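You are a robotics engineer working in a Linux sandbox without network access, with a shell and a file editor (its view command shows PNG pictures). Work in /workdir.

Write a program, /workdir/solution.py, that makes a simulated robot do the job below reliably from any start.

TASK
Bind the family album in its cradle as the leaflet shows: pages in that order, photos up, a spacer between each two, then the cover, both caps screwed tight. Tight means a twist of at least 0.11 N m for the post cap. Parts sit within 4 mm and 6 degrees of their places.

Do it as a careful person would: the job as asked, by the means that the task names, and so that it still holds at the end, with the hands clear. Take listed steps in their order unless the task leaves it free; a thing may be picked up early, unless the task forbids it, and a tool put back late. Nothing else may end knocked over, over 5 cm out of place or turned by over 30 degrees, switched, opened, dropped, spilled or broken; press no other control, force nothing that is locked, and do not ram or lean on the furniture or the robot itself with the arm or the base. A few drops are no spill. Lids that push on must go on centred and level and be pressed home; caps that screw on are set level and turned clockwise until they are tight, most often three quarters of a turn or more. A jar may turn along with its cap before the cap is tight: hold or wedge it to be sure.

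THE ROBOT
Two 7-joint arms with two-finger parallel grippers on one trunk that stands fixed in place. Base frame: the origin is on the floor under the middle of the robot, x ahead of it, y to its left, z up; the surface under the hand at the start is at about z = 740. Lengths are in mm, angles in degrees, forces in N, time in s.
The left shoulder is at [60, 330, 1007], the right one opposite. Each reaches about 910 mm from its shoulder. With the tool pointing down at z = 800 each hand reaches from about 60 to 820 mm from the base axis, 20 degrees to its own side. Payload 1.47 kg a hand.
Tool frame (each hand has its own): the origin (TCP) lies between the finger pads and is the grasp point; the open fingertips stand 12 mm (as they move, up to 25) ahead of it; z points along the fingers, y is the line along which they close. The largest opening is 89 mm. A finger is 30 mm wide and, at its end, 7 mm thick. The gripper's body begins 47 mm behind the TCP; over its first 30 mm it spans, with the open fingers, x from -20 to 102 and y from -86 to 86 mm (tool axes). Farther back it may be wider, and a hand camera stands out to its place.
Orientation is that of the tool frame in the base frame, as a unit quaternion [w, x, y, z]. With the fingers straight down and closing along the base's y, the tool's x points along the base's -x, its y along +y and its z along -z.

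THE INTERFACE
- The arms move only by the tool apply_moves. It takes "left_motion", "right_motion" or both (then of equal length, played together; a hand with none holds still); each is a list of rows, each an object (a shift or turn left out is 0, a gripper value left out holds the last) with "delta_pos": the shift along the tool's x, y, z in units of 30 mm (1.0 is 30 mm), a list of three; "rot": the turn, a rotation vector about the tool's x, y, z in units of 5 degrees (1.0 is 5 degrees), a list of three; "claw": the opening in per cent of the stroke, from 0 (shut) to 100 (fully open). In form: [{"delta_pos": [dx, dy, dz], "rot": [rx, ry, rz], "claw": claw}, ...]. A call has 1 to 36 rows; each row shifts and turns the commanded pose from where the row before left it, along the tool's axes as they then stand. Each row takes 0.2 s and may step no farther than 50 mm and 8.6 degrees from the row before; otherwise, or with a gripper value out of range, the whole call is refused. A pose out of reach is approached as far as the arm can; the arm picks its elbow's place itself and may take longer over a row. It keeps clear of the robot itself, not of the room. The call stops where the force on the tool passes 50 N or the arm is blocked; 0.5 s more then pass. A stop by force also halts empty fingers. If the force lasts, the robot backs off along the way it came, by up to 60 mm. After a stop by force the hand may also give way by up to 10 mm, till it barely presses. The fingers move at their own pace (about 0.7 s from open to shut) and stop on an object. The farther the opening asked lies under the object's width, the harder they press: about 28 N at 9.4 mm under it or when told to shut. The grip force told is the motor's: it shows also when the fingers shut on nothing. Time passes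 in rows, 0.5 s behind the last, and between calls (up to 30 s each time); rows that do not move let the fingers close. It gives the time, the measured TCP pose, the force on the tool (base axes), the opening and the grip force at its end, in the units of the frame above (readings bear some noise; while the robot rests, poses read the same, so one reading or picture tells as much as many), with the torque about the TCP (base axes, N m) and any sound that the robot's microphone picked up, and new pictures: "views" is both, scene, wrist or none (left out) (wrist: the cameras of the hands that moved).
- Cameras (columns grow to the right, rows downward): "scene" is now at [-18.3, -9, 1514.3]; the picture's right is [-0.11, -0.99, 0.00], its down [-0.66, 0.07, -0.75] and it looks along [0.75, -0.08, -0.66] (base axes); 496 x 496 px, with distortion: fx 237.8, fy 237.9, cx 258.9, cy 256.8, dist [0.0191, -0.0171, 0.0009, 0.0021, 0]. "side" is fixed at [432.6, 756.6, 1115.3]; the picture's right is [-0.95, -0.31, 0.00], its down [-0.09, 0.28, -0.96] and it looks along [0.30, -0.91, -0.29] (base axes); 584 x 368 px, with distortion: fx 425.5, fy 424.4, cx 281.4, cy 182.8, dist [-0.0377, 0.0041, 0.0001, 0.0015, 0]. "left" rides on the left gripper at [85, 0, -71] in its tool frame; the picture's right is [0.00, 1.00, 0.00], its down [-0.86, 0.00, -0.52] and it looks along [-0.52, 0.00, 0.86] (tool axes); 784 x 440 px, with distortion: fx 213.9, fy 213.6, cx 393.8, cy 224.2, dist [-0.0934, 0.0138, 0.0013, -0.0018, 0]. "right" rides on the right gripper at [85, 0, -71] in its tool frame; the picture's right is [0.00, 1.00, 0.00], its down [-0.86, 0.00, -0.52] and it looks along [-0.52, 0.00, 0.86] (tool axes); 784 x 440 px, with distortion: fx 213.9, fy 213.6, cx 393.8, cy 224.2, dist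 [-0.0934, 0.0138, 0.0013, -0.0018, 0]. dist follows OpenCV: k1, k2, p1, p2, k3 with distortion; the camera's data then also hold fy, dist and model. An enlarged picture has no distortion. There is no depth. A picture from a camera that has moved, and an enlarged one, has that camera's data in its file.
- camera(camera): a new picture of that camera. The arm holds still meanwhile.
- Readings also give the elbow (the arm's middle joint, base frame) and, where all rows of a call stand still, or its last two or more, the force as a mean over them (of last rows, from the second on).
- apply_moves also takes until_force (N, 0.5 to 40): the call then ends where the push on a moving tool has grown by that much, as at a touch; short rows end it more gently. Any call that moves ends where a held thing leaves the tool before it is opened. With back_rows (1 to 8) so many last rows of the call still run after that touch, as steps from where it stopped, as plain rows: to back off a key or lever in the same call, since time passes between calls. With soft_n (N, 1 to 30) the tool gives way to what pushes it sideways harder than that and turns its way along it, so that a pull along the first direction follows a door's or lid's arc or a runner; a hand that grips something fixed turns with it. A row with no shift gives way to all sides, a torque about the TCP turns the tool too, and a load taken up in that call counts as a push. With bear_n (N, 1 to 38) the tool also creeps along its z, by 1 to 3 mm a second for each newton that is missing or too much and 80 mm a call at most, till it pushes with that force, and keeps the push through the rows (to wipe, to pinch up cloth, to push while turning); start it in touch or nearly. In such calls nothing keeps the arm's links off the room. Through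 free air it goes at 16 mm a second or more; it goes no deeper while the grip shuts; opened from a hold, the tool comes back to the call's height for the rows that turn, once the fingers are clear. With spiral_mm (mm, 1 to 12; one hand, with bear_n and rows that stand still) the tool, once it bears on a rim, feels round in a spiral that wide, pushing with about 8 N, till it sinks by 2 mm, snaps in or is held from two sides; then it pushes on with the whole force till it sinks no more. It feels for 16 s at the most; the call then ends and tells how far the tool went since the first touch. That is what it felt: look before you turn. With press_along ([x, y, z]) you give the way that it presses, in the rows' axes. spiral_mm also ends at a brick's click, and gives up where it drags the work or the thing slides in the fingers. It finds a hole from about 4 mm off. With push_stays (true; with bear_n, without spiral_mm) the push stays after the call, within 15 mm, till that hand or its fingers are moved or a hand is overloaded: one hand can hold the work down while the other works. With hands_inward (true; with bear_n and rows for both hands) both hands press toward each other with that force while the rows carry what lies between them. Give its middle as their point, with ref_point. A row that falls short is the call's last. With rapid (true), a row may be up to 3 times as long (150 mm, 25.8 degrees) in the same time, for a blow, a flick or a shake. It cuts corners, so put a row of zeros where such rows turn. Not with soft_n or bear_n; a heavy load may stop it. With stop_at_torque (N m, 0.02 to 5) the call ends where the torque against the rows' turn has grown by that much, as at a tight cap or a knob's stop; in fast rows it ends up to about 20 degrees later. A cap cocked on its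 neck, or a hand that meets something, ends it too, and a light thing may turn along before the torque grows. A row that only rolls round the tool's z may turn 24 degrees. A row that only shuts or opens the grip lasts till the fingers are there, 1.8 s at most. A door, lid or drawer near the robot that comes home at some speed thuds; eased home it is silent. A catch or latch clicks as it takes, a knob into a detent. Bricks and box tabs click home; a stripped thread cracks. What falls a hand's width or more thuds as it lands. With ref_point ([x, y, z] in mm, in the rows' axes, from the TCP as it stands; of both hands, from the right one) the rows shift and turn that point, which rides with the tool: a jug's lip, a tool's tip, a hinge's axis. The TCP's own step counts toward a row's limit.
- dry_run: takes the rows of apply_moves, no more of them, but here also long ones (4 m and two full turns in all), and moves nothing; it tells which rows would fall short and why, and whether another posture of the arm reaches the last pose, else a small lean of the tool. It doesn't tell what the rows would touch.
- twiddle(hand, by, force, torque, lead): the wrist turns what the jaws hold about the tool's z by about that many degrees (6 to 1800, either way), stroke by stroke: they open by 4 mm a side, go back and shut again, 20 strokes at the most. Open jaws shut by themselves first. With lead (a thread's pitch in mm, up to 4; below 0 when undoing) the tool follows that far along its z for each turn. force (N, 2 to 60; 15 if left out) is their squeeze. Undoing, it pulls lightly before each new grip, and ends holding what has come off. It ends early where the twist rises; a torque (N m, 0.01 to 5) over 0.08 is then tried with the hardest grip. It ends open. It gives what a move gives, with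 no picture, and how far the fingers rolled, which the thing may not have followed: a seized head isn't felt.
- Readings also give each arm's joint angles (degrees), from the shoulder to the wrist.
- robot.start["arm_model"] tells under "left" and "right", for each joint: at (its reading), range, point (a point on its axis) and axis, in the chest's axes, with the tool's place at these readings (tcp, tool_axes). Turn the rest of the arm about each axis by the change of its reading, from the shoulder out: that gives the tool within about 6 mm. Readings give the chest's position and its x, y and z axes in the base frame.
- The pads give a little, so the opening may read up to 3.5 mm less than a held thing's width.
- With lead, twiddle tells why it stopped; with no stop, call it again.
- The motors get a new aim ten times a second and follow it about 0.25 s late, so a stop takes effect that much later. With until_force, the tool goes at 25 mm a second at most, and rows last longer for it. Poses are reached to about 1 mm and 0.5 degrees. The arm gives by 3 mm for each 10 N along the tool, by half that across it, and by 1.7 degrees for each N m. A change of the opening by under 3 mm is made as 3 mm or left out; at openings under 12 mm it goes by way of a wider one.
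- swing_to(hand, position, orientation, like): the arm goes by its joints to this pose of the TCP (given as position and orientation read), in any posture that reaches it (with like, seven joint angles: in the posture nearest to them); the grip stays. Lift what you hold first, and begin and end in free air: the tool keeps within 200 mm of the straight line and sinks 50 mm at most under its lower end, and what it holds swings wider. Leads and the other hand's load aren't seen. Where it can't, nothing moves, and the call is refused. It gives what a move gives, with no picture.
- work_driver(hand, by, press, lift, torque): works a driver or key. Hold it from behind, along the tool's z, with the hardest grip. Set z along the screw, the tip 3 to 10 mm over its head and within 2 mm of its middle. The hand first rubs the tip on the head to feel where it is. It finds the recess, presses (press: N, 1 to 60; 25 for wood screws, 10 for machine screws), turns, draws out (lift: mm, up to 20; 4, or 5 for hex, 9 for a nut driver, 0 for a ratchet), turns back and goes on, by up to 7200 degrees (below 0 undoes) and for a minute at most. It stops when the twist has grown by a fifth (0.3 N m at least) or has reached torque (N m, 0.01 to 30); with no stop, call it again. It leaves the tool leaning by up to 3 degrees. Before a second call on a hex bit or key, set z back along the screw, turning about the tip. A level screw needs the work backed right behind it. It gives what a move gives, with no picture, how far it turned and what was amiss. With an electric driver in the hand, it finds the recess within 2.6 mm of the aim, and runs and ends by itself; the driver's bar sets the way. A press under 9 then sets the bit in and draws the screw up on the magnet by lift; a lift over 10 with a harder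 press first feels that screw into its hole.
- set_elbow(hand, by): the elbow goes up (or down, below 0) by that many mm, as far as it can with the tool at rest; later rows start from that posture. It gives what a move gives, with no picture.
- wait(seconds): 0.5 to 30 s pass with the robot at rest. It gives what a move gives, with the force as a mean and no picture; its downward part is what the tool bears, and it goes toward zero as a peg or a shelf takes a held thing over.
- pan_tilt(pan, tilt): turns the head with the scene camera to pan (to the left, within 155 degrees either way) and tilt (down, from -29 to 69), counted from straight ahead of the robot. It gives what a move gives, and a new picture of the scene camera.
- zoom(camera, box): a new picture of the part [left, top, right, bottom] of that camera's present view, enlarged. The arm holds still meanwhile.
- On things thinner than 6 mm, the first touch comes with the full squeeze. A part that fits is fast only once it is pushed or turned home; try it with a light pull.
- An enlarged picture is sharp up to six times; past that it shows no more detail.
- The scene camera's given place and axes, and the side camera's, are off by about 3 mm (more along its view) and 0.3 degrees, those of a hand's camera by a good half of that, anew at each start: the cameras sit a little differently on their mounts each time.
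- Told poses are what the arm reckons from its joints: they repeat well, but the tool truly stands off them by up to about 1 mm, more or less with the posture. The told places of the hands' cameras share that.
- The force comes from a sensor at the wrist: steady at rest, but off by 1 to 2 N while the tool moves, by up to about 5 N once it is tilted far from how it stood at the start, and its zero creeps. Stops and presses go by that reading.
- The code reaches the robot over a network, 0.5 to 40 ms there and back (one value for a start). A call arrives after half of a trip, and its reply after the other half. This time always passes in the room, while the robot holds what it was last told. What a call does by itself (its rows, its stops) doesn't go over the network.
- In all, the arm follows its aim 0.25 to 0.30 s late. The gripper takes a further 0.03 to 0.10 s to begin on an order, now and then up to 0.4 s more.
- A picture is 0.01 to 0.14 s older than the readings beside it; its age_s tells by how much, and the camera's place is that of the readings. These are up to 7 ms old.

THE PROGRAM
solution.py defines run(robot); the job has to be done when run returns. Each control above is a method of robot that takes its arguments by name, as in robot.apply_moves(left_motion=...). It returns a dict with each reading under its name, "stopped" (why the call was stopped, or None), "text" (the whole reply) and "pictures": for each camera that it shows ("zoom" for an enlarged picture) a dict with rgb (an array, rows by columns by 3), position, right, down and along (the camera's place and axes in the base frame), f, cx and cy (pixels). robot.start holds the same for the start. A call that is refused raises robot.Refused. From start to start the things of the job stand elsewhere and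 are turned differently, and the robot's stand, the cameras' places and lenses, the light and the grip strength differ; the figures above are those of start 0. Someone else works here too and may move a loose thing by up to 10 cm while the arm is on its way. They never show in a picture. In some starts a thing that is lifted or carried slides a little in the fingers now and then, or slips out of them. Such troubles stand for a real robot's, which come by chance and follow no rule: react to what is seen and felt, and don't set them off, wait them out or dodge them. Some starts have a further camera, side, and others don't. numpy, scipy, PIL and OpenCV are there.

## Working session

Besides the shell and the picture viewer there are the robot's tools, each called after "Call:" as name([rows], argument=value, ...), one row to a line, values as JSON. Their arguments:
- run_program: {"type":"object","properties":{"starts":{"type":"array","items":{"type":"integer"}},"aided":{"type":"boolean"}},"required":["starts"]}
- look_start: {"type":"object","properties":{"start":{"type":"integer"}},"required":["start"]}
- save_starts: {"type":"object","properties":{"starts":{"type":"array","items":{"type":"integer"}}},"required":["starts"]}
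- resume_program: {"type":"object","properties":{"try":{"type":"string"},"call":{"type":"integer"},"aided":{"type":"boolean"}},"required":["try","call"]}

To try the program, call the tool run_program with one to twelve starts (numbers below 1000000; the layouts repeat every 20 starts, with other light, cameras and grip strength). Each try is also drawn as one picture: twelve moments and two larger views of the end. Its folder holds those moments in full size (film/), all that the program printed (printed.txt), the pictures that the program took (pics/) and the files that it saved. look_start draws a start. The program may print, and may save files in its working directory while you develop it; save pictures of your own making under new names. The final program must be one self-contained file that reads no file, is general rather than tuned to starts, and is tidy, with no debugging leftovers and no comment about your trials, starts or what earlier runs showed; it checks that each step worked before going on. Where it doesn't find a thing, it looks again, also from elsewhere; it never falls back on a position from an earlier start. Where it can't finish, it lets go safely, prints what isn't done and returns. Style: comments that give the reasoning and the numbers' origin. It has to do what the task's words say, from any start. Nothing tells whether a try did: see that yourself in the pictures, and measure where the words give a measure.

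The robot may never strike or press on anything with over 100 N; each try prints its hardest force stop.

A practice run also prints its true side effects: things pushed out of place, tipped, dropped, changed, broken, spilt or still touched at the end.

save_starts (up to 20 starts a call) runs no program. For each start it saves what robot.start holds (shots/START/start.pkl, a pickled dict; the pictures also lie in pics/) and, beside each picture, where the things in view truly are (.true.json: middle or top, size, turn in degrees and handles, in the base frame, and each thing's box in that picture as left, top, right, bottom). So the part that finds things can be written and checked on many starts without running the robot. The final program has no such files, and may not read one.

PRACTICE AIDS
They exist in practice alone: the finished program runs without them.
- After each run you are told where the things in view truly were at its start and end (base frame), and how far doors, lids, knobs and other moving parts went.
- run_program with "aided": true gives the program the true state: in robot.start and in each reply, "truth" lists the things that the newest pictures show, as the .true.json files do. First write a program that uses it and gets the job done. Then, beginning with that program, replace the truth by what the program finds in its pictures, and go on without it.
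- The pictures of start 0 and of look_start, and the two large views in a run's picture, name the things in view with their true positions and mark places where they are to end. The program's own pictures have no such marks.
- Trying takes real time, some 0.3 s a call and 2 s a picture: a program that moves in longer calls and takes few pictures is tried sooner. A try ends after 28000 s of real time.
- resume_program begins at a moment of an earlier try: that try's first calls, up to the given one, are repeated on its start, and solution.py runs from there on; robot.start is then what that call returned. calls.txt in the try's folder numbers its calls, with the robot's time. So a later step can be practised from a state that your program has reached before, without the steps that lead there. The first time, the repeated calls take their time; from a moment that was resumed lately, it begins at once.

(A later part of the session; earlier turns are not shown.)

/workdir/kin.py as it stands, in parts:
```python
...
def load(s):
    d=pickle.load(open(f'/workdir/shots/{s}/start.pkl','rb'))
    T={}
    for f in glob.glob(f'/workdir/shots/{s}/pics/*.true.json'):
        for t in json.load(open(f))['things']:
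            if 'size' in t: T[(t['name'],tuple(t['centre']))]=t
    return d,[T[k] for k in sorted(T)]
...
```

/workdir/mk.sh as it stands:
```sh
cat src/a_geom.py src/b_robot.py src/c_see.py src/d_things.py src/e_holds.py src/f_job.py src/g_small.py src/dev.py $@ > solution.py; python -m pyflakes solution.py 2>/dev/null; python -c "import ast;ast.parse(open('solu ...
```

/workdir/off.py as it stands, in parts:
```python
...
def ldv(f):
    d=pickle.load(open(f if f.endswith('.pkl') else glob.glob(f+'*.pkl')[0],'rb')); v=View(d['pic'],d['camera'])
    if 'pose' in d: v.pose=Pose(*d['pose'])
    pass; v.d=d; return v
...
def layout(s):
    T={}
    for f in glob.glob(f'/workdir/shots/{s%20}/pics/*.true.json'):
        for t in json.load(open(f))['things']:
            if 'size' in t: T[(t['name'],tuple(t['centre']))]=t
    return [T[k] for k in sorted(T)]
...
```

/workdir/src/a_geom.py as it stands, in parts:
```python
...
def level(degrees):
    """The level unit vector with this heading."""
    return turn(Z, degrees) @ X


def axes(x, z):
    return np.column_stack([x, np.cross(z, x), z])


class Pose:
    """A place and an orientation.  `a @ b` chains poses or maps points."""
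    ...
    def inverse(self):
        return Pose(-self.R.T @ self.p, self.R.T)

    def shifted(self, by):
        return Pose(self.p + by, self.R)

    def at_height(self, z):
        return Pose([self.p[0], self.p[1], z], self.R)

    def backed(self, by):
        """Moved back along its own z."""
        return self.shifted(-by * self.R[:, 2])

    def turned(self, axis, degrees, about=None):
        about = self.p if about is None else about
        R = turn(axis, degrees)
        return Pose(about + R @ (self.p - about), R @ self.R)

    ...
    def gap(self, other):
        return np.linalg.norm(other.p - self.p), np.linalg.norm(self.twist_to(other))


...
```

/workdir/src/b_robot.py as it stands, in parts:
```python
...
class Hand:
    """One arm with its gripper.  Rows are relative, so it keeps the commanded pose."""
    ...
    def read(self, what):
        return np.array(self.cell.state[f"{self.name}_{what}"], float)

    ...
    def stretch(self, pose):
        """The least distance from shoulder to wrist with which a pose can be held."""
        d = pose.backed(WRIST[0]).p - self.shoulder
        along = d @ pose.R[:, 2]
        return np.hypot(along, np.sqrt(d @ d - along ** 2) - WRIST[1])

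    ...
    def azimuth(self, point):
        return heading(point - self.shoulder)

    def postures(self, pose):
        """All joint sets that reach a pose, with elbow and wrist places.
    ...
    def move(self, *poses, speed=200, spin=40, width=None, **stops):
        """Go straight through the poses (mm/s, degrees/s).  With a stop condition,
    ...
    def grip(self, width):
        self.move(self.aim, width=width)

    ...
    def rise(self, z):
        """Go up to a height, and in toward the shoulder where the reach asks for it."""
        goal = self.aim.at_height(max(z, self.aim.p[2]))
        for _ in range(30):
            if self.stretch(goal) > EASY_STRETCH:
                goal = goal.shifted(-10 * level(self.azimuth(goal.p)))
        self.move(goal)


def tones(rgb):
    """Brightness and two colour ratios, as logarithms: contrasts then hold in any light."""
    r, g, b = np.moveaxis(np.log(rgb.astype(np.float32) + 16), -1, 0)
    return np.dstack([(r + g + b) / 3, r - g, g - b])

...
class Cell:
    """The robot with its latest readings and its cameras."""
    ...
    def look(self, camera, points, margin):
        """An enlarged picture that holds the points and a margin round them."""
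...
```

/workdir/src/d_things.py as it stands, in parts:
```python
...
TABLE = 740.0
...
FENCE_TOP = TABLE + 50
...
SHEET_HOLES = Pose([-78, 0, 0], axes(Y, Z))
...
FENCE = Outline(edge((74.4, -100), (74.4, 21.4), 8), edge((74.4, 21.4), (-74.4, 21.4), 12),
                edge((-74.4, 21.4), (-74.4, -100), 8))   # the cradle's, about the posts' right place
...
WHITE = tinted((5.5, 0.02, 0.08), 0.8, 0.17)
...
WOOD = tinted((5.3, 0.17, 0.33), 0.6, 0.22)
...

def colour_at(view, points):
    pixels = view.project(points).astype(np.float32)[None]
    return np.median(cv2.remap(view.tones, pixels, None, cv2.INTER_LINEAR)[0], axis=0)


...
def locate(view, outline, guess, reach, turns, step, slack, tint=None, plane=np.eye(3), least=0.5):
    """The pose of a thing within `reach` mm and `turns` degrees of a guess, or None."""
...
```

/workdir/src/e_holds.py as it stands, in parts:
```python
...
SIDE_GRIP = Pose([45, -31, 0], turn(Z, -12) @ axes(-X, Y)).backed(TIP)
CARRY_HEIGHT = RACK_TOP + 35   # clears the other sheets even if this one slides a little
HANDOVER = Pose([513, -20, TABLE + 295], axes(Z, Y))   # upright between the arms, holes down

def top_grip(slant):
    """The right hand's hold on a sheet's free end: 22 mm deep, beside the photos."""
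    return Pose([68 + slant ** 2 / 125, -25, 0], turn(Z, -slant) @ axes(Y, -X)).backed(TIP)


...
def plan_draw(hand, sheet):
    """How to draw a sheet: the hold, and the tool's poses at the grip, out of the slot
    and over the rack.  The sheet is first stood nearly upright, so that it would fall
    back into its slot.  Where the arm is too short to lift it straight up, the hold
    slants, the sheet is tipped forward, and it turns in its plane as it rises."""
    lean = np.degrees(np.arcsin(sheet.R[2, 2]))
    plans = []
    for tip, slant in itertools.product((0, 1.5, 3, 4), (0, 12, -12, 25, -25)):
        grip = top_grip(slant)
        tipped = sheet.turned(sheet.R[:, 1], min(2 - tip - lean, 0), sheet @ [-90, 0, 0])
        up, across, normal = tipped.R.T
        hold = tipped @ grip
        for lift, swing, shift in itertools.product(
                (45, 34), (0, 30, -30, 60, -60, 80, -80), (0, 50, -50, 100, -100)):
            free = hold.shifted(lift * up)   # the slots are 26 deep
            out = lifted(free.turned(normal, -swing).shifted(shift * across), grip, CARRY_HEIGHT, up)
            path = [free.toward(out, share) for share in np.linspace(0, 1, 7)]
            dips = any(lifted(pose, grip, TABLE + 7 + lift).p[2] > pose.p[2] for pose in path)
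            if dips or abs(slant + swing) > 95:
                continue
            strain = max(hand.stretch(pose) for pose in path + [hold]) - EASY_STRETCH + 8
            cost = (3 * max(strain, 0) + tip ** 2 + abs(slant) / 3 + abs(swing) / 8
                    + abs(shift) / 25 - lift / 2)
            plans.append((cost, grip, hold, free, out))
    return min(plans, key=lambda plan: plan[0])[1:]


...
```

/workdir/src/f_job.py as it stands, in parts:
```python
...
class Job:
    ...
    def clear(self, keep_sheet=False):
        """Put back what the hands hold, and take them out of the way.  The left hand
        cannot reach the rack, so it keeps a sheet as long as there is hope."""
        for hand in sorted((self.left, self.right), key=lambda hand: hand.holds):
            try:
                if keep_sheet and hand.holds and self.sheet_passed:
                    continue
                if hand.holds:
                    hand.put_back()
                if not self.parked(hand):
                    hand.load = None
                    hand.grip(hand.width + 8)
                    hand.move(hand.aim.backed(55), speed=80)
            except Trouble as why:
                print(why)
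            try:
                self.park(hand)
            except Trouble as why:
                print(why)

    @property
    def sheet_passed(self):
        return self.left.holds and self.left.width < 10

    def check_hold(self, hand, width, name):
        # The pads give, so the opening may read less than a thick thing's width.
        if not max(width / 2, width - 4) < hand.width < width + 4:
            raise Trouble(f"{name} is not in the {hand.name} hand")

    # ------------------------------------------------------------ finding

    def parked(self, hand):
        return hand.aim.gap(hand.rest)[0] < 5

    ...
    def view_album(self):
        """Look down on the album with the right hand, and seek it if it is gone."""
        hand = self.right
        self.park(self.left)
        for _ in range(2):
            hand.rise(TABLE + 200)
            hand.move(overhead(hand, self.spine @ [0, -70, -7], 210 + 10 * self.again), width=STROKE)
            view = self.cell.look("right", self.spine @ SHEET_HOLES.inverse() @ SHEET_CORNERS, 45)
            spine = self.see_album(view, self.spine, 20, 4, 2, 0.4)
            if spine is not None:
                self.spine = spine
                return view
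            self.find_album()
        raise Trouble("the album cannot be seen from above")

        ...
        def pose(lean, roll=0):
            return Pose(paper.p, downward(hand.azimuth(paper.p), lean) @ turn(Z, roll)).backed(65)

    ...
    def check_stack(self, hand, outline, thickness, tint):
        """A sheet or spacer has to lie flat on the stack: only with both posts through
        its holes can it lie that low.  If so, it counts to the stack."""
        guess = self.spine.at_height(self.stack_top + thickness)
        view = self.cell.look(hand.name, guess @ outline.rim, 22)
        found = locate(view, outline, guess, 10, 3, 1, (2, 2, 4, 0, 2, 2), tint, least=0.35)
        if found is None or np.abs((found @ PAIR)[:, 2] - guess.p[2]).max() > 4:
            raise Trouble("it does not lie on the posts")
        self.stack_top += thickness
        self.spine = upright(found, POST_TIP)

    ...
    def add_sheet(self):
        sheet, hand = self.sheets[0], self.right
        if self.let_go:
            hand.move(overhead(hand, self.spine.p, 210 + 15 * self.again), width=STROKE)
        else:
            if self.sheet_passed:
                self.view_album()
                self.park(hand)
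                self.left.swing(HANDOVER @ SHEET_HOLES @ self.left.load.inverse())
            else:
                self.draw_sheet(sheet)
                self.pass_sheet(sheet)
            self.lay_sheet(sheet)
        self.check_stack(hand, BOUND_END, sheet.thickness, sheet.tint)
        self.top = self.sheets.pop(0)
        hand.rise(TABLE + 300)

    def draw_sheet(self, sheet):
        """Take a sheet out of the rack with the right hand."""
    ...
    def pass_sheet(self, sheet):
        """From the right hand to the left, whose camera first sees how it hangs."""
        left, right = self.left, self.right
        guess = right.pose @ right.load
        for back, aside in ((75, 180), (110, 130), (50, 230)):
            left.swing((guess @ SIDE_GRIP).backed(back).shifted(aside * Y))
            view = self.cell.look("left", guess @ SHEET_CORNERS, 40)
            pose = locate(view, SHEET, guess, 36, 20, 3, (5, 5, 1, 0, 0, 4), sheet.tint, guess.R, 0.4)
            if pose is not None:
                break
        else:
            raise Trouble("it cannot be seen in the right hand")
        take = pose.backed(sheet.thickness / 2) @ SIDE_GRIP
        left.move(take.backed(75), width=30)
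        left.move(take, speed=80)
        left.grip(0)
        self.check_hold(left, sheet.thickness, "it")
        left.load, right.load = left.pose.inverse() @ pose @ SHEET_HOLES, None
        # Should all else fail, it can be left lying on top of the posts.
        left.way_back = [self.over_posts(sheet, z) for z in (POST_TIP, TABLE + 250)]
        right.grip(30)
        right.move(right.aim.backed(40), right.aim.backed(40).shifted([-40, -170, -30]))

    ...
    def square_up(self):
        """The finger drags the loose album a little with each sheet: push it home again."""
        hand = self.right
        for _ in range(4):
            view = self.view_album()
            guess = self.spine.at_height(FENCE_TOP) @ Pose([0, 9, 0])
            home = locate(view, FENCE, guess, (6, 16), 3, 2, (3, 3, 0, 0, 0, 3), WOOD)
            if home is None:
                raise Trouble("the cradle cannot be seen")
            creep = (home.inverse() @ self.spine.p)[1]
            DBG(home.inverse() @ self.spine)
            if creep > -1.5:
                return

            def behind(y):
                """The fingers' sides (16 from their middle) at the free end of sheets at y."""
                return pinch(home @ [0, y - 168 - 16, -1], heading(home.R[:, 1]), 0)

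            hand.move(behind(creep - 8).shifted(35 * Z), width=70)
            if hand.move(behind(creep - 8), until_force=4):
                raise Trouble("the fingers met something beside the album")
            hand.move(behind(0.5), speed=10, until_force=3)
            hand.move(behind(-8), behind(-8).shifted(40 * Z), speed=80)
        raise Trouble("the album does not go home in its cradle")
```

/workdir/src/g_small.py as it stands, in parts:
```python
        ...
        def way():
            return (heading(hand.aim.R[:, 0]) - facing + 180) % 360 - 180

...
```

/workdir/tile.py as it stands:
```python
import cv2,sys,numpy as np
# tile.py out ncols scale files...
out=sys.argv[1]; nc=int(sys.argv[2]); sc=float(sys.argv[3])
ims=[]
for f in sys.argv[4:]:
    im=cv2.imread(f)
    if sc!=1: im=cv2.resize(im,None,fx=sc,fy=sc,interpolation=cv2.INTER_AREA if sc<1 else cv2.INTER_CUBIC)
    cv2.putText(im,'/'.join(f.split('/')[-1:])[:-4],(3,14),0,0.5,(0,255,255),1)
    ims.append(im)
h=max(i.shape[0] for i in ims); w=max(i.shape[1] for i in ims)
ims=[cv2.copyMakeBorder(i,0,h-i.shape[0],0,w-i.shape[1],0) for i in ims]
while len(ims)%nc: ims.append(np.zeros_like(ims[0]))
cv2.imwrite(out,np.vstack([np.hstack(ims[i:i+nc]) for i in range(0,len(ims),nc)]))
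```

View /workdir/v/a.png

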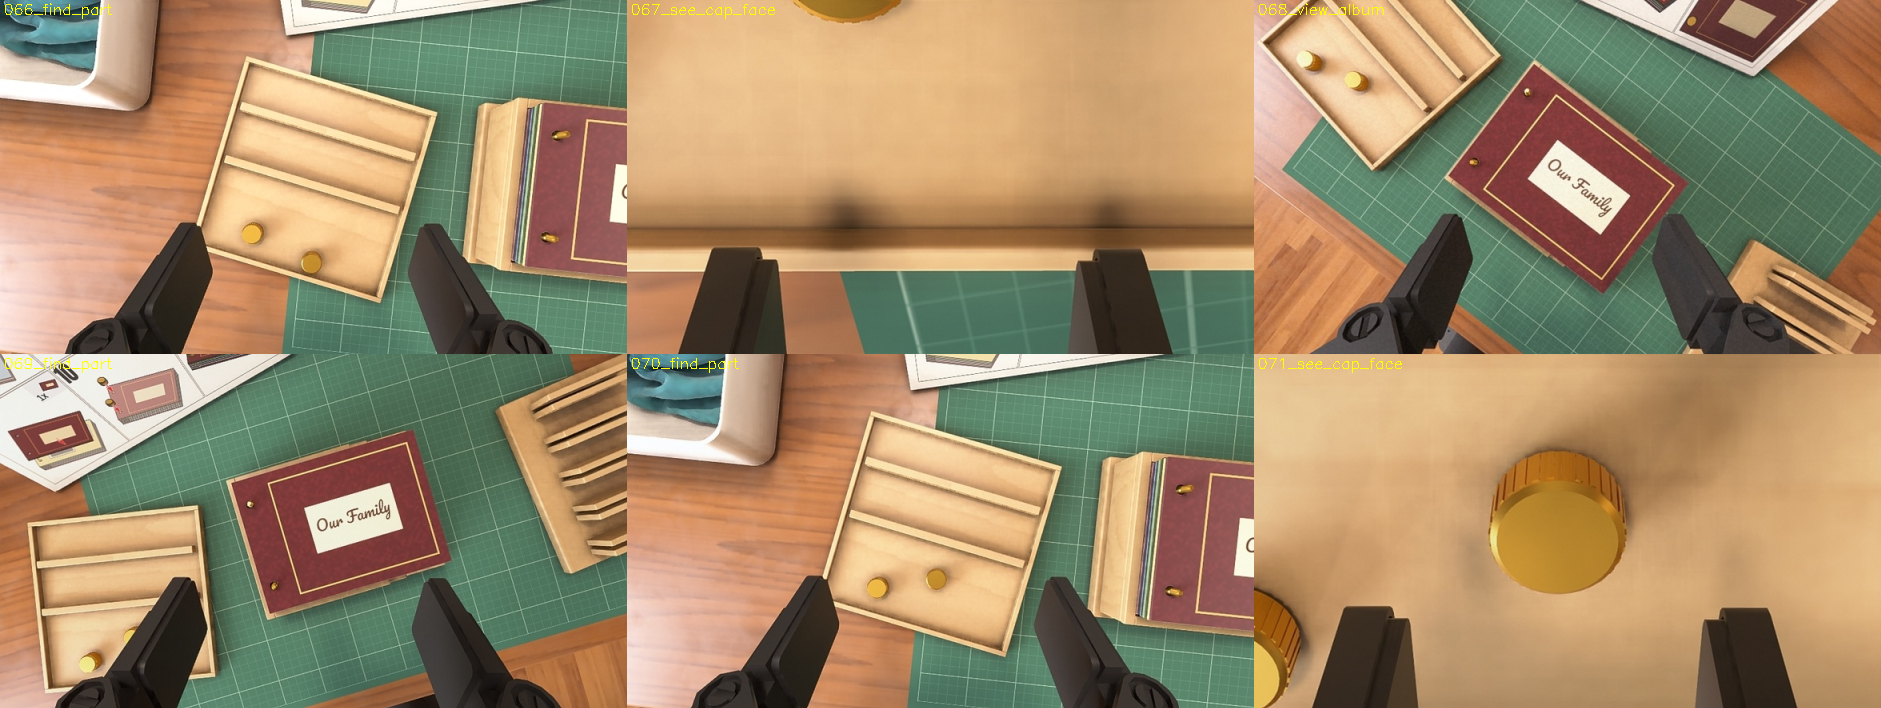

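```bash
cd /workdir; for d in runs/025* runs/029*; do echo $d; grep -h 'locate: pass_sheet' $d/log.txt | sed 's/.*moved//' | tr '\n' ';'; echo; grep -h -A3 'find_posts' $d/log.txt | grep 'locate: see_holes' | sed 's/.*moved//' | tr '\n' ';' ; echo; done
```

```text
runs/025_start1
 p[-0.82  1.06  0.67] r[ 0.  -0.   0.4]; p[-0.85  1.21  0.64] r[-0.  -0.   0.3]; p[-0.98  1.8   0.99] r[0.  0.  0.2]; p[-1.33  2.75 -0.46] r[ 0.  -0.   0.2];
 p[ 0.31 -0.98  1.37] r[ 0.   0.  -0.2]; p[-0.21 -1.24  0.44] r[-0.  -0.  -0.1]; p[-0.51 -0.9   0.68] r[-0. -0.  0.]; p[-3.2   3.27  0.78] r[-0.   0.   1.7];
runs/025_start2
 p[ 0.41 -0.28 -0.91] r[-0.   0.   0.1]; p[-1.57 -1.3  -0.26] r[ 0.  -0.   0.1]; p[-1.12 -0.26 -0.47] r[-0.   0.   0.3]; p[-0.34 -0.3  -1.02] r[-0.   0.   0.1]; p[-0.18 -0.11 -0.39] r[0.  0.  0.1];
 p[-1.69  0.88  1.93] r[-0.  -0.  -0.2]; p[-0.89  0.54  1.65] r[-0.  -0.  -0.3]; p[-1.41  0.42  1.7 ] r[-0.   0.  -0.2]; p[-1.54  0.56  1.39] r[-0.   0.  -0.4]; p[-2.12  1.28  0.81] r[0. 0. 0.];
runs/025_start3
 p[-0.49 -2.19  0.41] r[ 0.  -0.   0.3]; p[-0.33 -1.47  0.19] r[-0.   0.   0.2];
 p[1.92 1.02 0.75] r[ 0.  -0.  -0.3]; p[1.67 1.17 0.63] r[-0.  -0.  -0.4];
runs/025_start4
 p[-0.55 -1.37  0.57] r[-0.  -0.   0.3]; p[ 0.76 -1.15  0.69] r[0.  0.  0.3]; p[-1.29  0.11  0.27] r[-0.  -0.   0.2]; p[ 0.07 -0.56 -0.09] r[ 0.  -0.   0.2]; p[ 1.24 -1.82  0.94] r[-0.   0.   0.2];
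 p[1.2  1.2  1.18] r[-0.  0.  0.]; p[1.33 1.   1.06] r[ 0.  -0.  -0.1]; p[1.22 1.23 1.98] r[ 0.  0. -0.]; p[1.03 1.4  1.34] r[0.  0.  0.1]; p[1.79 0.68 0.42] r[-0.  -0.  -0.4];
runs/025_start5
 p[-1.97  2.39  1.29] r[0.  0.  0.4];

runs/025_start6
 p[-3.34 -5.43 -0.05] r[ 0.  -0.   4.2]; p[-2.35 -2.    1.16] r[-0.  -0.   2.8]; p[-6.92 -1.66  0.27] r[-0.  -0.   3.5]; p[-8.61 -3.5   1.51] r[0.  0.  3.4]; p[-0.95  0.72  1.63] r[-0.   0.   0.1];
 p[-0.64 -1.48  2.18] r[-0.   0.  -0.5]; p[-1.67 -1.23  2.38] r[-0.  -0.  -0.6]; p[-2.52 -2.38  0.74] r[-0.  -0.  -0.5]; p[-1.63 -1.58  1.37] r[ 0.  -0.  -0.7]; p[-4.92  2.51  0.05] r[ 0.  -0.   1.4];
runs/025_start7
 p[-0.92 -0.38  0.45] r[-0.  -0.   0.5]; p[-2.01 -4.83  0.23] r[-0.   0.   2.5]; p[-4.33 -1.77  0.39] r[0.  0.  2.1]; p[-1.1  -0.14  0.05] r[0.  0.  0.1]; p[-7.67 -4.38  0.77] r[-0.  -0.   3.5];
 p[-2.69  1.74  0.45] r[ 0.  -0.   0.2]; p[-7.73  7.68  0.68] r[-0.   0.   2.6]; p[-5.4   5.55  1.19] r[-0.   0.   1.8]; p[-0.62  2.56  0.35] r[-0.  -0.  -0.1]; p[-1.88  1.14  1.42] r[-0.  -0.   0.4];
runs/025_start8
 p[-5.44 -0.79 -0.84] r[0.  0.  2.4];
 p[-3.45  0.73 -0.18] r[0.  0.  0.3];
runs/029_start0
 p[-3.11 -4.26  0.5 ] r[0.  0.  4.6]; p[-1.72 -5.77  1.41] r[-0.   0.   4.7]; p[ 0.53  1.64 -0.17] r[0.  0.  0.2]; p[-0.    0.53  1.09] r[-0.  -0.   0.1]; p[-4.   -2.06 -0.11] r[-0.  0.  3.]; p[-2.56  2.76  1.1 ] r[ 0.  -0.  -0.3];
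 p[ 0.77 -0.56  2.35] r[ 0.   0.  -0.3]; p[ 1.55 -0.25 -0.47] r[ 0.   0.  -0.4]; p[-9.16  5.69  1.46] r[ 0. -0.  4.]; p[-4.2   4.85  0.49] r[0.  0.  2.5]; p[-0.4  -3.33  0.51] r[ 0.  -0.   0.4];
runs/029_start1
 p[-1.23  1.72  1.69] r[0.  0.  0.2]; p[-0.63  1.85  0.52] r[-0. -0. -0.]; p[-1.25  3.4  -0.71] r[ 0.  0. -0.]; p[-0.52  1.87  0.4 ] r[0.  0.  0.2]; p[-0.04  1.54  1.31] r[-0.  -0.   0.2];
 p[-1.02 -0.68 -0.12] r[ 0.  -0.  -0.1]; p[-0.89 -1.    0.44] r[-0.  0.  0.]; p[-1.77 -0.26  0.92] r[ 0.  -0.   0.1]; p[-0.28 -1.27  0.64] r[ 0.   0.  -0.1]; p[ 0.16 -1.33  0.6 ] r[ 0.  -0.  -0.3];
runs/029_start3
 p[-0.79 -1.84  0.36] r[-0.  -0.   0.5];
 p[1.62 0.82 1.8 ] r[ 0.   0.  -0.5];
runs/029_start5
 p[-0.67  1.51  1.03] r[-0.   0.   0.4]; p[-1.54  2.24  2.3 ] r[-0.   0.   0.6]; p[-0.81  0.99  1.28] r[ 0.  -0.   0.8]; p[-0.98  1.48  1.58] r[-0.   0.   0.3]; p[-0.83  0.6   1.66] r[0.  0.  0.1];
 p[ 0.52 -0.65 -0.  ] r[ 0.  -0.  -0.5]; p[ 0.01 -1.23  0.5 ] r[-0.   0.  -0.6]; p[-0.66 -0.57  0.05] r[-0.  -0.  -0.4]; p[-0.47 -0.99  0.64] r[-0.  -0.  -0.2]; p[ 0.01 -2.02  0.65] r[ 0.   0.  -0.3];
runs/029_start7
 p[-3.99 -1.69 -0.39] r[-0.  -0.   1.9]; p[-1.91 -0.72  0.44] r[0.  0.  0.1]; p[-0.55  0.63 -0.39] r[0.  0.  0.2]; p[-1.47  0.22 -0.8 ] r[ 0.  -0.   0.8]; p[-1.41 -0.86  0.76] r[ 0.   0.  -0.1];
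 p[-2.5   1.76  1.33] r[ 0.  -0.   0.1]; p[-1.01  1.31  2.04] r[-0.   0.  -0.1]; p[-7.42  5.69  0.65] r[0.  0.  2.4]; p[-1.99  2.21  0.2 ] r[ 0. -0. -0.]; p[-7.28  6.71  0.02] r[0. 0. 3.];
runs/029_start8
 p[ 0.64  1.87 -0.38] r[ 0.  -0.  -0.1]; p[-6.47  4.16  0.17] r[ 0.  -0.  -0.7]; p[-0.68  1.42 -0.07] r[ 0.  -0.  -0.2]; p[-0.11  1.17  0.5 ] r[ 0.  -0.   0.1]; p[ 1.36 17.26 -0.26] r[ 0. -0. -8.];
 p[-3.46  1.94  0.17] r[-0. -0. -0.]; p[-2.3   1.21 -0.17] r[ 0.  -0.  -0.1]; p[-9.94  5.52  0.23] r[-0.  0.  3.]; p[-3.37  0.56  0.77] r[-0.   0.   0.3]; p[-3.73  0.52  0.03] r[-0.   0.  -0.6];
```

```bash
cd /workdir; ls runs/029_start5/*pass_sheet*.jpg; python tile.py v/a.png 3 0.8 runs/029_start5/*pass_sheet*.jpg runs/029_start5/00[1-3]*see_leaf*.jpg
```

```text
runs/029_start5/013_pass_sheet.jpg
runs/029_start5/029_pass_sheet.jpg
runs/029_start5/043_pass_sheet.jpg
runs/029_start5/055_pass_sheet.jpg
runs/029_start5/061_pass_sheet.jpg
```

View /workdir/v/a.png

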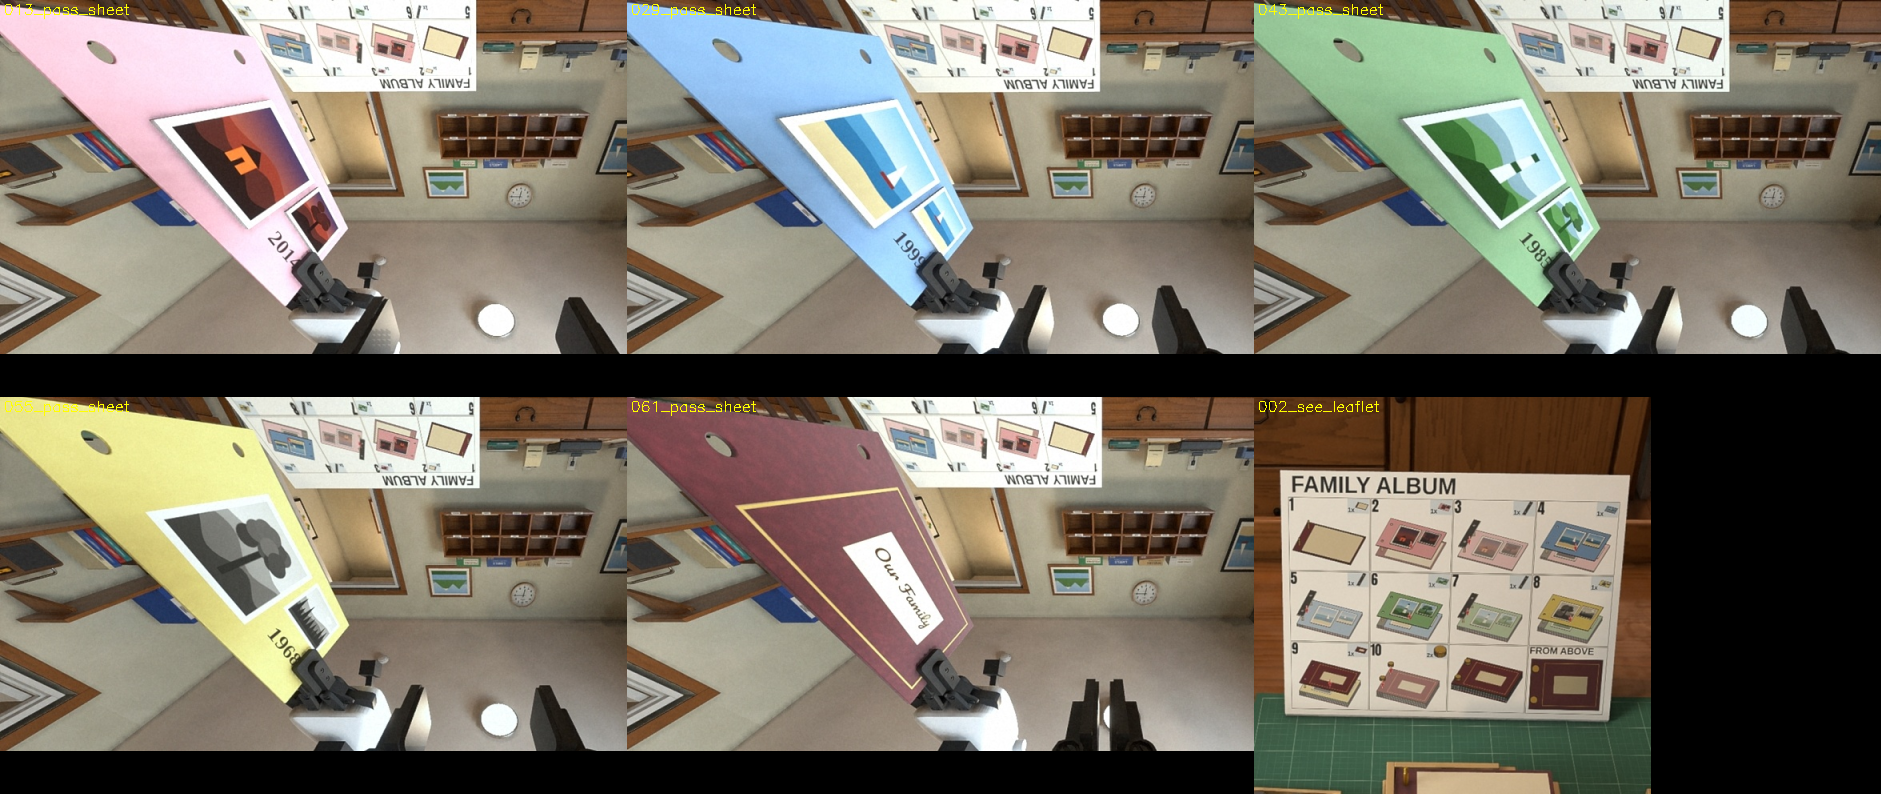

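```bash
cd /workdir; cat > t10.py <<'E'
exec(open('off.py').read()); exec(open('src/e_holds.py').read())
class Rb: start=pickle.load(open('shots/0/start.pkl','rb'))
cell=Cell(Rb); hand=cell.left
def best(pose):
    q,elbow=hand.postures(pose)
    room = np.minimum(q - hand.low, hand.high - q).min(1)
    merit = np.minimum(room, 45) + elbow[:, 2] / 5 - np.abs(q[:, 2]) / 4 - 200 * (q[:, 5] < 10)
    return q[np.argmax(merit)].round()
for x in (513,545,570):
    H=Pose([x,-20,TABLE+295],axes(Z,Y))
    for back,aside in ((75,180),(75,140),(75,0),(0,0)):
        print(x,back,aside,best((H@SIDE_GRIP).backed(back).shifted(aside*Y)))
    print([round(cell.right.stretch(H@top_grip(s))) for s in (0,12,-12,25,-25)])
import json
for s in range(20):
    t=json.load(open(f'shots/{s}/pics/000_scene.true.json')) if os.path.exists(f'shots/{s}/pics/000_scene.true.json') else None
    if s==0: print(os.listdir('shots/0'), os.listdir('shots/0/pics'))
    print(s,layout(s))
E
python t10.py 2>&1 | cut -c1-220; cat off.py | head -40
```

```text
513 75 180 [  57.  -40.    3.  177. -120.   78.  -36.]
513 75 140 [  73.  -28.   -6.  170. -117.   88.  -36.]
513 75 0 [ -12.  -10.   87.  144. -103.   83.  -33.]
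513 0 0 [  20.    2.   45.  139. -118.   85.  -36.]
[583, 538, 625, 490, 668]
545 75 180 [  46.  -33.    6.  172. -127.   74.  -30.]
545 75 140 [  65.  -24.   -6.  167. -123.   84.  -33.]
545 75 0 [  -8.    6.   81.  143. -114.   94.  -36.]
545 0 0 [  21.    5.   40.  136. -122.   84.  -36.]
[603, 557, 647, 507, 692]
570 75 180 [  41.  -28.    5.  169. -132.   73.  -27.]
570 75 140 [  56.  -21.   -2.  164. -127.   80.  -30.]
570 75 0 [ 110.    4.  -43.  140. -114.   85.  -33.]
570 0 0 [  80.    7.  -23.  133. -122.   77.  -33.]
[620, 573, 665, 522, 711]
Traceback (most recent call last):
  File "/workdir/t10.py", line 16, in <module>
    t=json.load(open(f'shots/{s}/pics/000_scene.true.json')) if os.path.exists(f'shots/{s}/pics/000_scene.true.json') else None
                                                                ^^
NameError: name 'os' is not defined. Did you mean: 's'? Or did you forget to import 'os'?
# offline helpers
import pickle,glob,sys
exec(open('/workdir/src/a_geom.py').read()); exec(open('/workdir/src/b_robot.py').read()); exec(open('/workdir/src/c_see.py').read()); exec(open('/workdir/src/x0.py').read().replace('TABLE=740.','').replace('def plan_pick','def old_plan').replace('def observer','def old_obs')); exec(open('/workdir/src/d_things.py').read()); exec(open('/workdir/src/tab.py').read())
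np.set_printoptions(precision=2,suppress=True,linewidth=170)
def ldv(f):
    d=pickle.load(open(f if f.endswith('.pkl') else glob.glob(f+'*.pkl')[0],'rb')); v=View(d['pic'],d['camera'])
    if 'pose' in d: v.pose=Pose(*d['pose'])
    pass; v.d=d; return v
def hp(v,h):
    s=v.d['state']; w,x,y,z=s[h+'_orientation']; return Pose(s[h+'_position'],Rotation.from_quat([x,y,z,w]).as_matrix())
def draw(v,polys=(),pts=(),sc=1,im=None):
    if im is None: im=cv2.resize(v.rgb[:,:,::-1],None,fx=sc,fy=sc,interpolation=cv2.INTER_CUBIC)
    for P in polys:
        cv2.polylines(im,[np.round(((v.project(P)+.5)*sc-.5)*16).astype(np.int32)],True,(0,255,0),1,cv2.LINE_AA,4)
    for p in pts:
        cv2.drawMarker(im,tuple(int(round(x)) for x in (v.project(p)+.5)*sc-.5),(255,0,255),cv2.MARKER_CROSS,9,1)
    return im
OUT=np.array([[-90,-65,0],[-90,65,0],[90,65,0],[90,-65,0.]])
def rectify(v,frame,ra,rb,res,grid=0):
    A,B=np.meshgrid(np.arange(ra[0],ra[1],res),np.arange(rb[1],rb[0],-res))
    uv=v.project(frame@np.stack([A,B,0*A],-1)).astype(np.float32)
    im=cv2.remap(v.rgb[:,:,::-1].copy(),uv[...,0],uv[...,1],cv2.INTER_CUBIC)
    if grid:
        ov=im.copy()
        for x in range(int(np.ceil(ra[0]/grid))*grid,int(ra[1]),grid):
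            c=int(round((x-ra[0])/res)); cv2.line(ov,(c,0),(c,im.shape[0]),(255,255,0),1)
            for q in(im,ov): cv2.putText(q,str(x),(c+1,10),0,0.33,(0,255,255),1)
        for x in range(int(np.ceil(rb[0]/grid))*grid,int(rb[1]),grid):
            c=int(round((rb[1]-x)/res)); cv2.line(ov,(0,c),(im.shape[1],c),(255,255,0),1)
            for q in(im,ov): cv2.putText(q,str(x),(1,c-1),0,0.33,(0,255,255),1)
        im=cv2.addWeighted(im,0.7,ov,0.3,0)
    return im
def tru(run,name):
    T=pickle.load(open(run+'/T.pkl','rb')); return sorted([t for t in T if t['name']==name],key=lambda t:t['centre'])
def hcat(ims):
    h=max(i.shape[0] for i in ims); return np.hstack([cv2.copyMakeBorder(i,0,h-i.shape[0],0,2,0) for i in ims])
def vcat(ims):
    w=max(i.shape[1] for i in ims); return np.vstack([cv2.copyMakeBorder(i,0,2,0,w-i.shape[1],0) for i in ims])
def DBG(*a): print('[%s]'%' '.join('%.2f'%x for x in a),end='')
import json
```

```bash
cd /workdir; python - <<'E'
def sub(p,old,new):
    s=open(p).read(); assert s.count(old)==1,(p,old,s.count(old)); open(p,'w').write(s.replace(old,new))
sub('src/e_holds.py','Pose([513, -20, TABLE + 295]','Pose([520, -40, TABLE + 295]')
sub('src/e_holds.py','for pose in path + [hold]) -','for pose in path + [hold, HANDOVER @ grip]) -')
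sub('src/f_job.py','((75, 180), (110, 130), (50, 230))','((75, 160), (100, 120), (50, 200))')
sub('src/f_job.py','''        """Put back what the hands hold, and take them out of the way.  The left hand
        cannot reach the rack, so it keeps a sheet as long as there is hope."""
        for hand in sorted((self.left, self.right), key=lambda hand: hand.holds):
            try:
                if keep_sheet and hand.holds and self.sheet_passed:
                    continue
''','''        """Put back what the hands hold, and take them out of the way.  A sheet that has
        got as far as the handover is kept as long as there is hope."""
        for hand in sorted((self.left, self.right), key=lambda hand: hand.holds):
            try:
                if keep_sheet and hand.holds and (self.sheet_offered or self.sheet_passed):
                    continue
''')
sub('src/f_job.py','hand.move(hand.aim.backed(55), speed=80)','hand.move(hand.aim.backed(70), speed=80)')
sub('src/f_job.py','''    @property
    def sheet_passed(self):''','''    @property
    def sheet_offered(self):
        return self.right.holds and (self.right.pose @ self.right.load).gap(HANDOVER)[0] < 15

    @property
    def sheet_passed(self):''')
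sub('src/f_job.py','''                self.draw_sheet(sheet)
                self.pass_sheet''','''                if not self.sheet_offered:
                    self.draw_sheet(sheet)
                self.pass_sheet''')
sub('src/b_robot.py','''                goal = goal.shifted(-10 * level(self.azimuth(goal.p)))
        self.move(goal)
''','''                goal = goal.shifted(-10 * level(self.azimuth(goal.p)))
        try:
            self.move(goal)
        except Trouble:
            # Close to the trunk the arm may stop a little short, which is high enough.
            if self.pose.p[2] < z - 50:
                raise
''')
sub('src/f_job.py','''        view = self.cell.look(hand.name, guess @ outline.rim, 22)
        found = locate(view, outline, guess, 10, 3, 1,''','''        view = self.cell.look(hand.name, guess @ outline.rim, 32)
        found = locate(view, outline, guess, (10, 28), 3, 1,''')
E
cat > t10.py <<'E'
exec(open('off.py').read()); exec(open('src/e_holds.py').read())
def DBG(*a): print('  ',' '.join('%.2f'%x if isinstance(x,(float,np.floating)) else (str(x.p) if isinstance(x,Pose) else str(x)) for x in a))
import sys as _sys
PALE=lambda im: np.maximum(WOOD(im),WHITE(im))
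for f in sorted(glob.glob('runs/029_start*/*view_album.pkl')):
    v=ldv(f); 
    if int(f.split('/')[-1][:3])<60: continue
    s=int(f.split('start')[1].split('/')[0]); C=layout(s)
    pts=v.d['points']; sp=Pose([pts[:,0].mean(),pts[:,1].mean()+78+9,790])
    print(f,C)
    for t in (WOOD,PALE): locate(v,FENCE,sp,(6,16),3,2,(3,3,0,0,0,3),t)
    print('   fence colour',colour_at(v,Pose([sp.p[0],sp.p[1],790])@[[x,19-9+9,0] for x in range(-60,60,10)]))
E
python t10.py 2>&1 | cut -c1-150 | head -90
```

```text
runs/029_start0/069_view_album.pkl [{'name': 'album back', 'centre': [710.0, -30.0, 800.0], 'size': [180.0, 130.0, 30.0], 'yaw': -90.0, 'tilt': 0, 'fo
   <module> 0.73 1.00 [712.08  47.66 790.  ] moved [0.91 1.9  0.  ]
   <module> 0.75 1.00 [712.05  47.69 790.  ] moved [0.88 1.93 0.  ]
   fence colour [5.38 0.09 0.28]
runs/029_start0/070_view_album.pkl [{'name': 'album back', 'centre': [710.0, -30.0, 800.0], 'size': [180.0, 130.0, 30.0], 'yaw': -90.0, 'tilt': 0, 'fo
   <module> 0.73 1.00 [712.4   47.38 790.  ] moved [0.96 1.46 0.  ]
   <module> 0.73 1.00 [712.32  47.42 790.  ] moved [0.88 1.49 0.  ]
   fence colour [4.71 0.63 0.05]
runs/029_start0/081_view_album.pkl [{'name': 'album back', 'centre': [710.0, -30.0, 800.0], 'size': [180.0, 130.0, 30.0], 'yaw': -90.0, 'tilt': 0, 'fo
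   <module> 0.74 1.00 [712.77  48.67 790.  ] moved [ 1.32 -9.28  0.  ]
   <module> 0.75 1.00 [712.78  48.67 790.  ] moved [ 1.32 -9.28  0.  ]
   fence colour [ 4.9  -0.28  0.24]
runs/029_start1/062_view_album.pkl [{'name': 'album back', 'centre': [560.0, -30.0, 800.0], 'size': [180.0, 130.0, 30.0], 'yaw': -90.0, 'tilt': 0, 'fo
   <module> 0.48 1.00 [560.54  48.65 790.  ] moved [-1.12 -0.63  0.  ]
   <module> 0.67 1.00 [560.54  48.7  790.  ] moved [-1.12 -0.58  0.  ]
   fence colour [5.44 0.06 0.21]
runs/029_start1/063_view_album.pkl [{'name': 'album back', 'centre': [560.0, -30.0, 800.0], 'size': [180.0, 130.0, 30.0], 'yaw': -90.0, 'tilt': 0, 'fo
   <module> 0.47 1.00 [560.39  48.56 790.  ] moved [-0.47 -1.57  0.  ]
   <module> 0.66 1.00 [560.44  48.54 790.  ] moved [-0.41 -1.6   0.  ]
   fence colour [5.38 0.02 0.19]
runs/029_start1/064_view_album.pkl [{'name': 'album back', 'centre': [560.0, -30.0, 800.0], 'size': [180.0, 130.0, 30.0], 'yaw': -90.0, 'tilt': 0, 'fo
   <module> 0.47 1.00 [560.76  48.4  790.  ] moved [ 0.12 -1.68  0.  ]
   <module> 0.66 1.00 [560.46  48.57 790.  ] moved [-0.18 -1.5   0.  ]
   fence colour [ 5.37 -0.    0.18]
runs/029_start1/065_view_album.pkl [{'name': 'album back', 'centre': [560.0, -30.0, 800.0], 'size': [180.0, 130.0, 30.0], 'yaw': -90.0, 'tilt': 0, 'fo
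   <module> 0.48 1.00 [560.53  40.13 790.  ] moved [-0.46 -9.58  0.  ]
   <module> 0.66 1.00 [560.09  49.14 790.  ] moved [-0.9  -0.57  0.  ]
   fence colour [5.43 0.03 0.19]
runs/029_start1/066_view_album.pkl [{'name': 'album back', 'centre': [560.0, -30.0, 800.0], 'size': [180.0, 130.0, 30.0], 'yaw': -90.0, 'tilt': 0, 'fo
   <module> 0.49 1.00 [560.29  39.86 790.  ] moved [ -0.88 -10.01   0.  ]
   <module> 0.62 1.00 [559.76  47.98 790.  ] moved [-1.4  -1.89  0.  ]
   fence colour [5.42 0.01 0.19]
runs/029_start1/067_view_album.pkl [{'name': 'album back', 'centre': [560.0, -30.0, 800.0], 'size': [180.0, 130.0, 30.0], 'yaw': -90.0, 'tilt': 0, 'fo
   <module> 0.47 1.00 [560.39  39.96 790.  ] moved [-0.41 -9.87  0.  ]
   <module> 0.61 1.00 [560.03  47.98 790.  ] moved [-0.76 -1.85  0.  ]
   fence colour [5.35 0.01 0.19]
runs/029_start1/068_view_album.pkl [{'name': 'album back', 'centre': [560.0, -30.0, 800.0], 'size': [180.0, 130.0, 30.0], 'yaw': -90.0, 'tilt': 0, 'fo
   <module> 0.48 1.00 [560.47  39.87 790.  ] moved [-0.47 -9.91  0.  ]
   <module> 0.61 1.00 [560.16  48.02 790.  ] moved [-0.77 -1.76  0.  ]
   fence colour [5.34 0.01 0.19]
runs/029_start1/069_view_album.pkl [{'name': 'album back', 'centre': [560.0, -30.0, 800.0], 'size': [180.0, 130.0, 30.0], 'yaw': -90.0, 'tilt': 0, 'fo
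   <module> 0.48 1.00 [560.79  39.59 790.  ] moved [ -0.32 -10.07   0.  ]
   <module> 0.62 1.00 [560.61  48.02 790.  ] moved [-0.51 -1.63  0.  ]
   fence colour [5.32 0.   0.19]
runs/029_start5/067_view_album.pkl [{'name': 'album back', 'centre': [610.0, -80.0, 800.0], 'size': [180.0, 130.0, 30.0], 'yaw': -90.0, 'tilt': 0, 'fo
   <module> 0.89 1.00 [611.17  -1.93 790.  ] moved [0.32 1.02 0.  ]
   <module> 0.89 1.00 [611.17  -1.93 790.  ] moved [0.32 1.02 0.  ]
   fence colour [5.36 0.17 0.31]
runs/029_start5/068_view_album.pkl [{'name': 'album back', 'centre': [610.0, -80.0, 800.0], 'size': [180.0, 130.0, 30.0], 'yaw': -90.0, 'tilt': 0, 'fo
   <module> 0.85 1.00 [611.05  -1.75 790.  ] moved [0.03 0.82 0.  ]
   <module> 0.85 1.00 [611.05  -1.75 790.  ] moved [0.03 0.82 0.  ]
   fence colour [4.59 0.49 0.18]
runs/029_start5/080_view_album.pkl [{'name': 'album back', 'centre': [610.0, -80.0, 800.0], 'size': [180.0, 130.0, 30.0], 'yaw': -90.0, 'tilt': 0, 'fo
   <module> 0.72 1.00 [611.19  -1.06 790.  ] moved [ 0.53 -9.36  0.  ]
   <module> 0.74 1.00 [611.19  -1.06 790.  ] moved [ 0.53 -9.36  0.  ]
   fence colour [ 4.76 -0.27  0.24]
runs/029_start7/063_view_album.pkl [{'name': 'album back', 'centre': [660.0, 120.0, 800.0], 'size': [180.0, 130.0, 30.0], 'yaw': -90.0, 'tilt': 0, 'fo
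   <module> 0.82 1.00 [659.55 200.55 790.  ] moved [-0.15  3.37  0.  ]
   <module> 0.82 1.00 [659.55 200.55 790.  ] moved [-0.15  3.37  0.  ]
   fence colour [5.37 0.18 0.27]
runs/029_start7/064_view_album.pkl [{'name': 'album back', 'centre': [660.0, 120.0, 800.0], 'size': [180.0, 130.0, 30.0], 'yaw': -90.0, 'tilt': 0, 'fo
   <module> 0.85 1.00 [659.73 200.33 790.  ] moved [0.1  3.17 0.  ]
   <module> 0.85 1.00 [659.73 200.33 790.  ] moved [0.1  3.17 0.  ]
   fence colour [5.28 0.22 0.26]
runs/029_start7/065_view_album.pkl [{'name': 'album back', 'centre': [660.0, 120.0, 800.0], 'size': [180.0, 130.0, 30.0], 'yaw': -90.0, 'tilt': 0, 'fo
   <module> 0.66 1.00 [659.42 200.74 790.  ] moved [-1.04 -3.46  0.  ]
   <module> 0.73 1.00 [659.35 200.74 790.  ] moved [-1.11 -3.46  0.  ]
   fence colour [ 4.8  -0.24  0.2 ]
runs/029_start7/068_view_album.pkl [{'name': 'album back', 'centre': [660.0, 120.0, 800.0], 'size': [180.0, 130.0, 30.0], 'yaw': -90.0, 'tilt': 0, 'fo
   <module> 0.68 1.00 [659.17 200.9  790.  ] moved [-0.77 -9.29  0.  ]
   <module> 0.72 1.00 [659.17 200.9  790.  ] moved [-0.77 -9.29  0.  ]
   fence colour [ 4.76 -0.28  0.21]
runs/029_start7/081_view_album.pkl [{'name': 'album back', 'centre': [660.0, 120.0, 800.0], 'size': [180.0, 130.0, 30.0], 'yaw': -90.0, 'tilt': 0, 'fo
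   <module> 0.66 1.00 [658.98 201.7  790.  ] moved [-0.44 -6.43  0.  ]
   <module> 0.67 1.00 [658.98 201.7  790.  ] moved [-0.44 -6.43  0.  ]
   fence colour [ 4.81 -0.27  0.2 ]
runs/029_start8/063_view_album.pkl [{'name': 'album back', 'centre': [660.0, 20.0, 800.0], 'size': [180.0, 130.0, 30.0], 'yaw': -90.0, 'tilt': 0, 'foo
   <module> 0.47 1.00 [657.   91.4 790. ] moved [-1.17 -5.86  0.  ]
   <module> 0.83 1.00 [657.57 100.89 790.  ] moved [-0.6   3.63  0.  ]
   fence colour [5.57 0.   0.11]
runs/029_start8/064_view_album.pkl [{'name': 'album back', 'centre': [660.0, 20.0, 800.0], 'size': [180.0, 130.0, 30.0], 'yaw': -90.0, 'tilt': 0, 'foo
   <module> 0.46 1.00 [658.11  89.63 790.  ] moved [ 0.42 -9.68  0.  ]
   <module> 0.84 1.00 [658.66  99.24 790.  ] moved [ 0.97 -0.06  0.  ]
   fence colour [ 5.58 -0.    0.07]
runs/029_start8/065_view_album.pkl [{'name': 'album back', 'centre': [660.0, 20.0, 800.0], 'size': [180.0, 130.0, 30.0], 'yaw': -90.0, 'tilt': 0, 'foo
   <module> 0.49 1.00 [659.25  89.   790.  ] moved [ 0.85 -8.8   0.  ]
   <module> 0.79 1.00 [659.93  98.7  790.  ] moved [1.53 0.9  0.  ]
   fence colour [ 5.55 -0.    0.16]
runs/029_start8/066_view_album.pkl [{'name': 'album back', 'centre': [660.0, 20.0, 800.0], 'size': [180.0, 130.0, 30.0], 'yaw': -90.0, 'tilt': 0, 'foo
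   <module> 0.47 1.00 [658.96  88.82 790.  ] moved [-0.23 -8.16  0.  ]
```

```bash
cd /workdir; python - <<'E'
def sub(p,old,new):
    s=open(p).read(); assert s.count(old)==1,(p,old,s.count(old)); open(p,'w').write(s.replace(old,new))
sub('src/d_things.py','''def colour_at(view''','''def pale_wood(image):
    """Strong light washes the wood out to white."""
    return np.maximum(WOOD(image), WHITE(image))


def colour_at(view''')
sub('src/f_job.py','(6, 16), 3, 2, (3, 3, 0, 0, 0, 3), WOOD)','(6, 22), 3, 2, (3, 3, 0, 0, 0, 3), pale_wood, least=0.45)')
sub('src/f_job.py','guess = self.spine.at_height(FENCE_TOP) @ Pose([0, 9, 0])','guess = self.spine.at_height(FENCE_TOP) @ Pose([0, 15, 0])')
sub('src/f_job.py','self.spine @ [0, -70, -7]','self.spine @ [0, -55, -7]')
E
sed -n 1,40p src/x3.py; sed -n '55,62p' runs/029_start3/calls.txt | cut -c1-200
cat > src/x4.py <<'E'
OPEN,RISE=8.0,1.5
def run(robot):
    st=pickle.load(open('/workdir/shots/3/start.pkl','rb')) if False else None
    class C:
        state=dict(robot.start)
        def call(self,control,**a):
            r=getattr(robot,control)(**a); self.state.update(r); return r
    c=C(); h=Hand.__new__(Hand); h.cell=c; h.name='left'; h.aim=h.pose
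    sheet=h.pose@SIDE_GRIP.inverse(); bound=sheet@SHEET_HOLES
    h.move(h.aim.shifted(RISE*Z),width=OPEN); h.grip(OPEN); print(h.width)
    out = h.aim.shifted(-76 * bound.R[:, 1]).turned(bound.R[:, 0], 2, bound.p)
    h.move(out, speed=100)
    h.move(out.backed(70), out.backed(70).shifted([0, 60, 120]))
    robot.camera(camera='right')
E
sh mk.sh src/x4.py
```

```text
def run(robot):
    cell=Cell(robot); h=cell.left
    def arrive(goal,stopped): h.aim=goal
    h.arrive=arrive
    ax=np.array([620,48,950.])
    for lean,rad,n in ((0,8,17),(0,30,17),(10,30,17),(0,8,31),(14,8,17)):
        def stroke(a,b): return [pinch(ax,-25+w,lean,rad) for w in np.linspace(a,b,n)]
        h.swing(stroke(-60,60)[0]); o=[]
        for i in range(8):
            s=(-1)**i
            h.move(*stroke(-60*s,60*s)[1:],spin=43)
            o.append(np.r_[turn(Z,25)@(h.pose.p-h.aim.p),h.aim.twist_to(h.pose)[2]])
        print(lean,rad,n); print(np.array(o).T.round(1))
55 88.5 s zoom
56 89.5 s apply_moves
57 89.5 s zoom
58 91.8 s apply_moves
59 93.1 s apply_moves
60 94.4 s apply_moves
61 97.0 s apply_moves
62 97.0 s zoom
```

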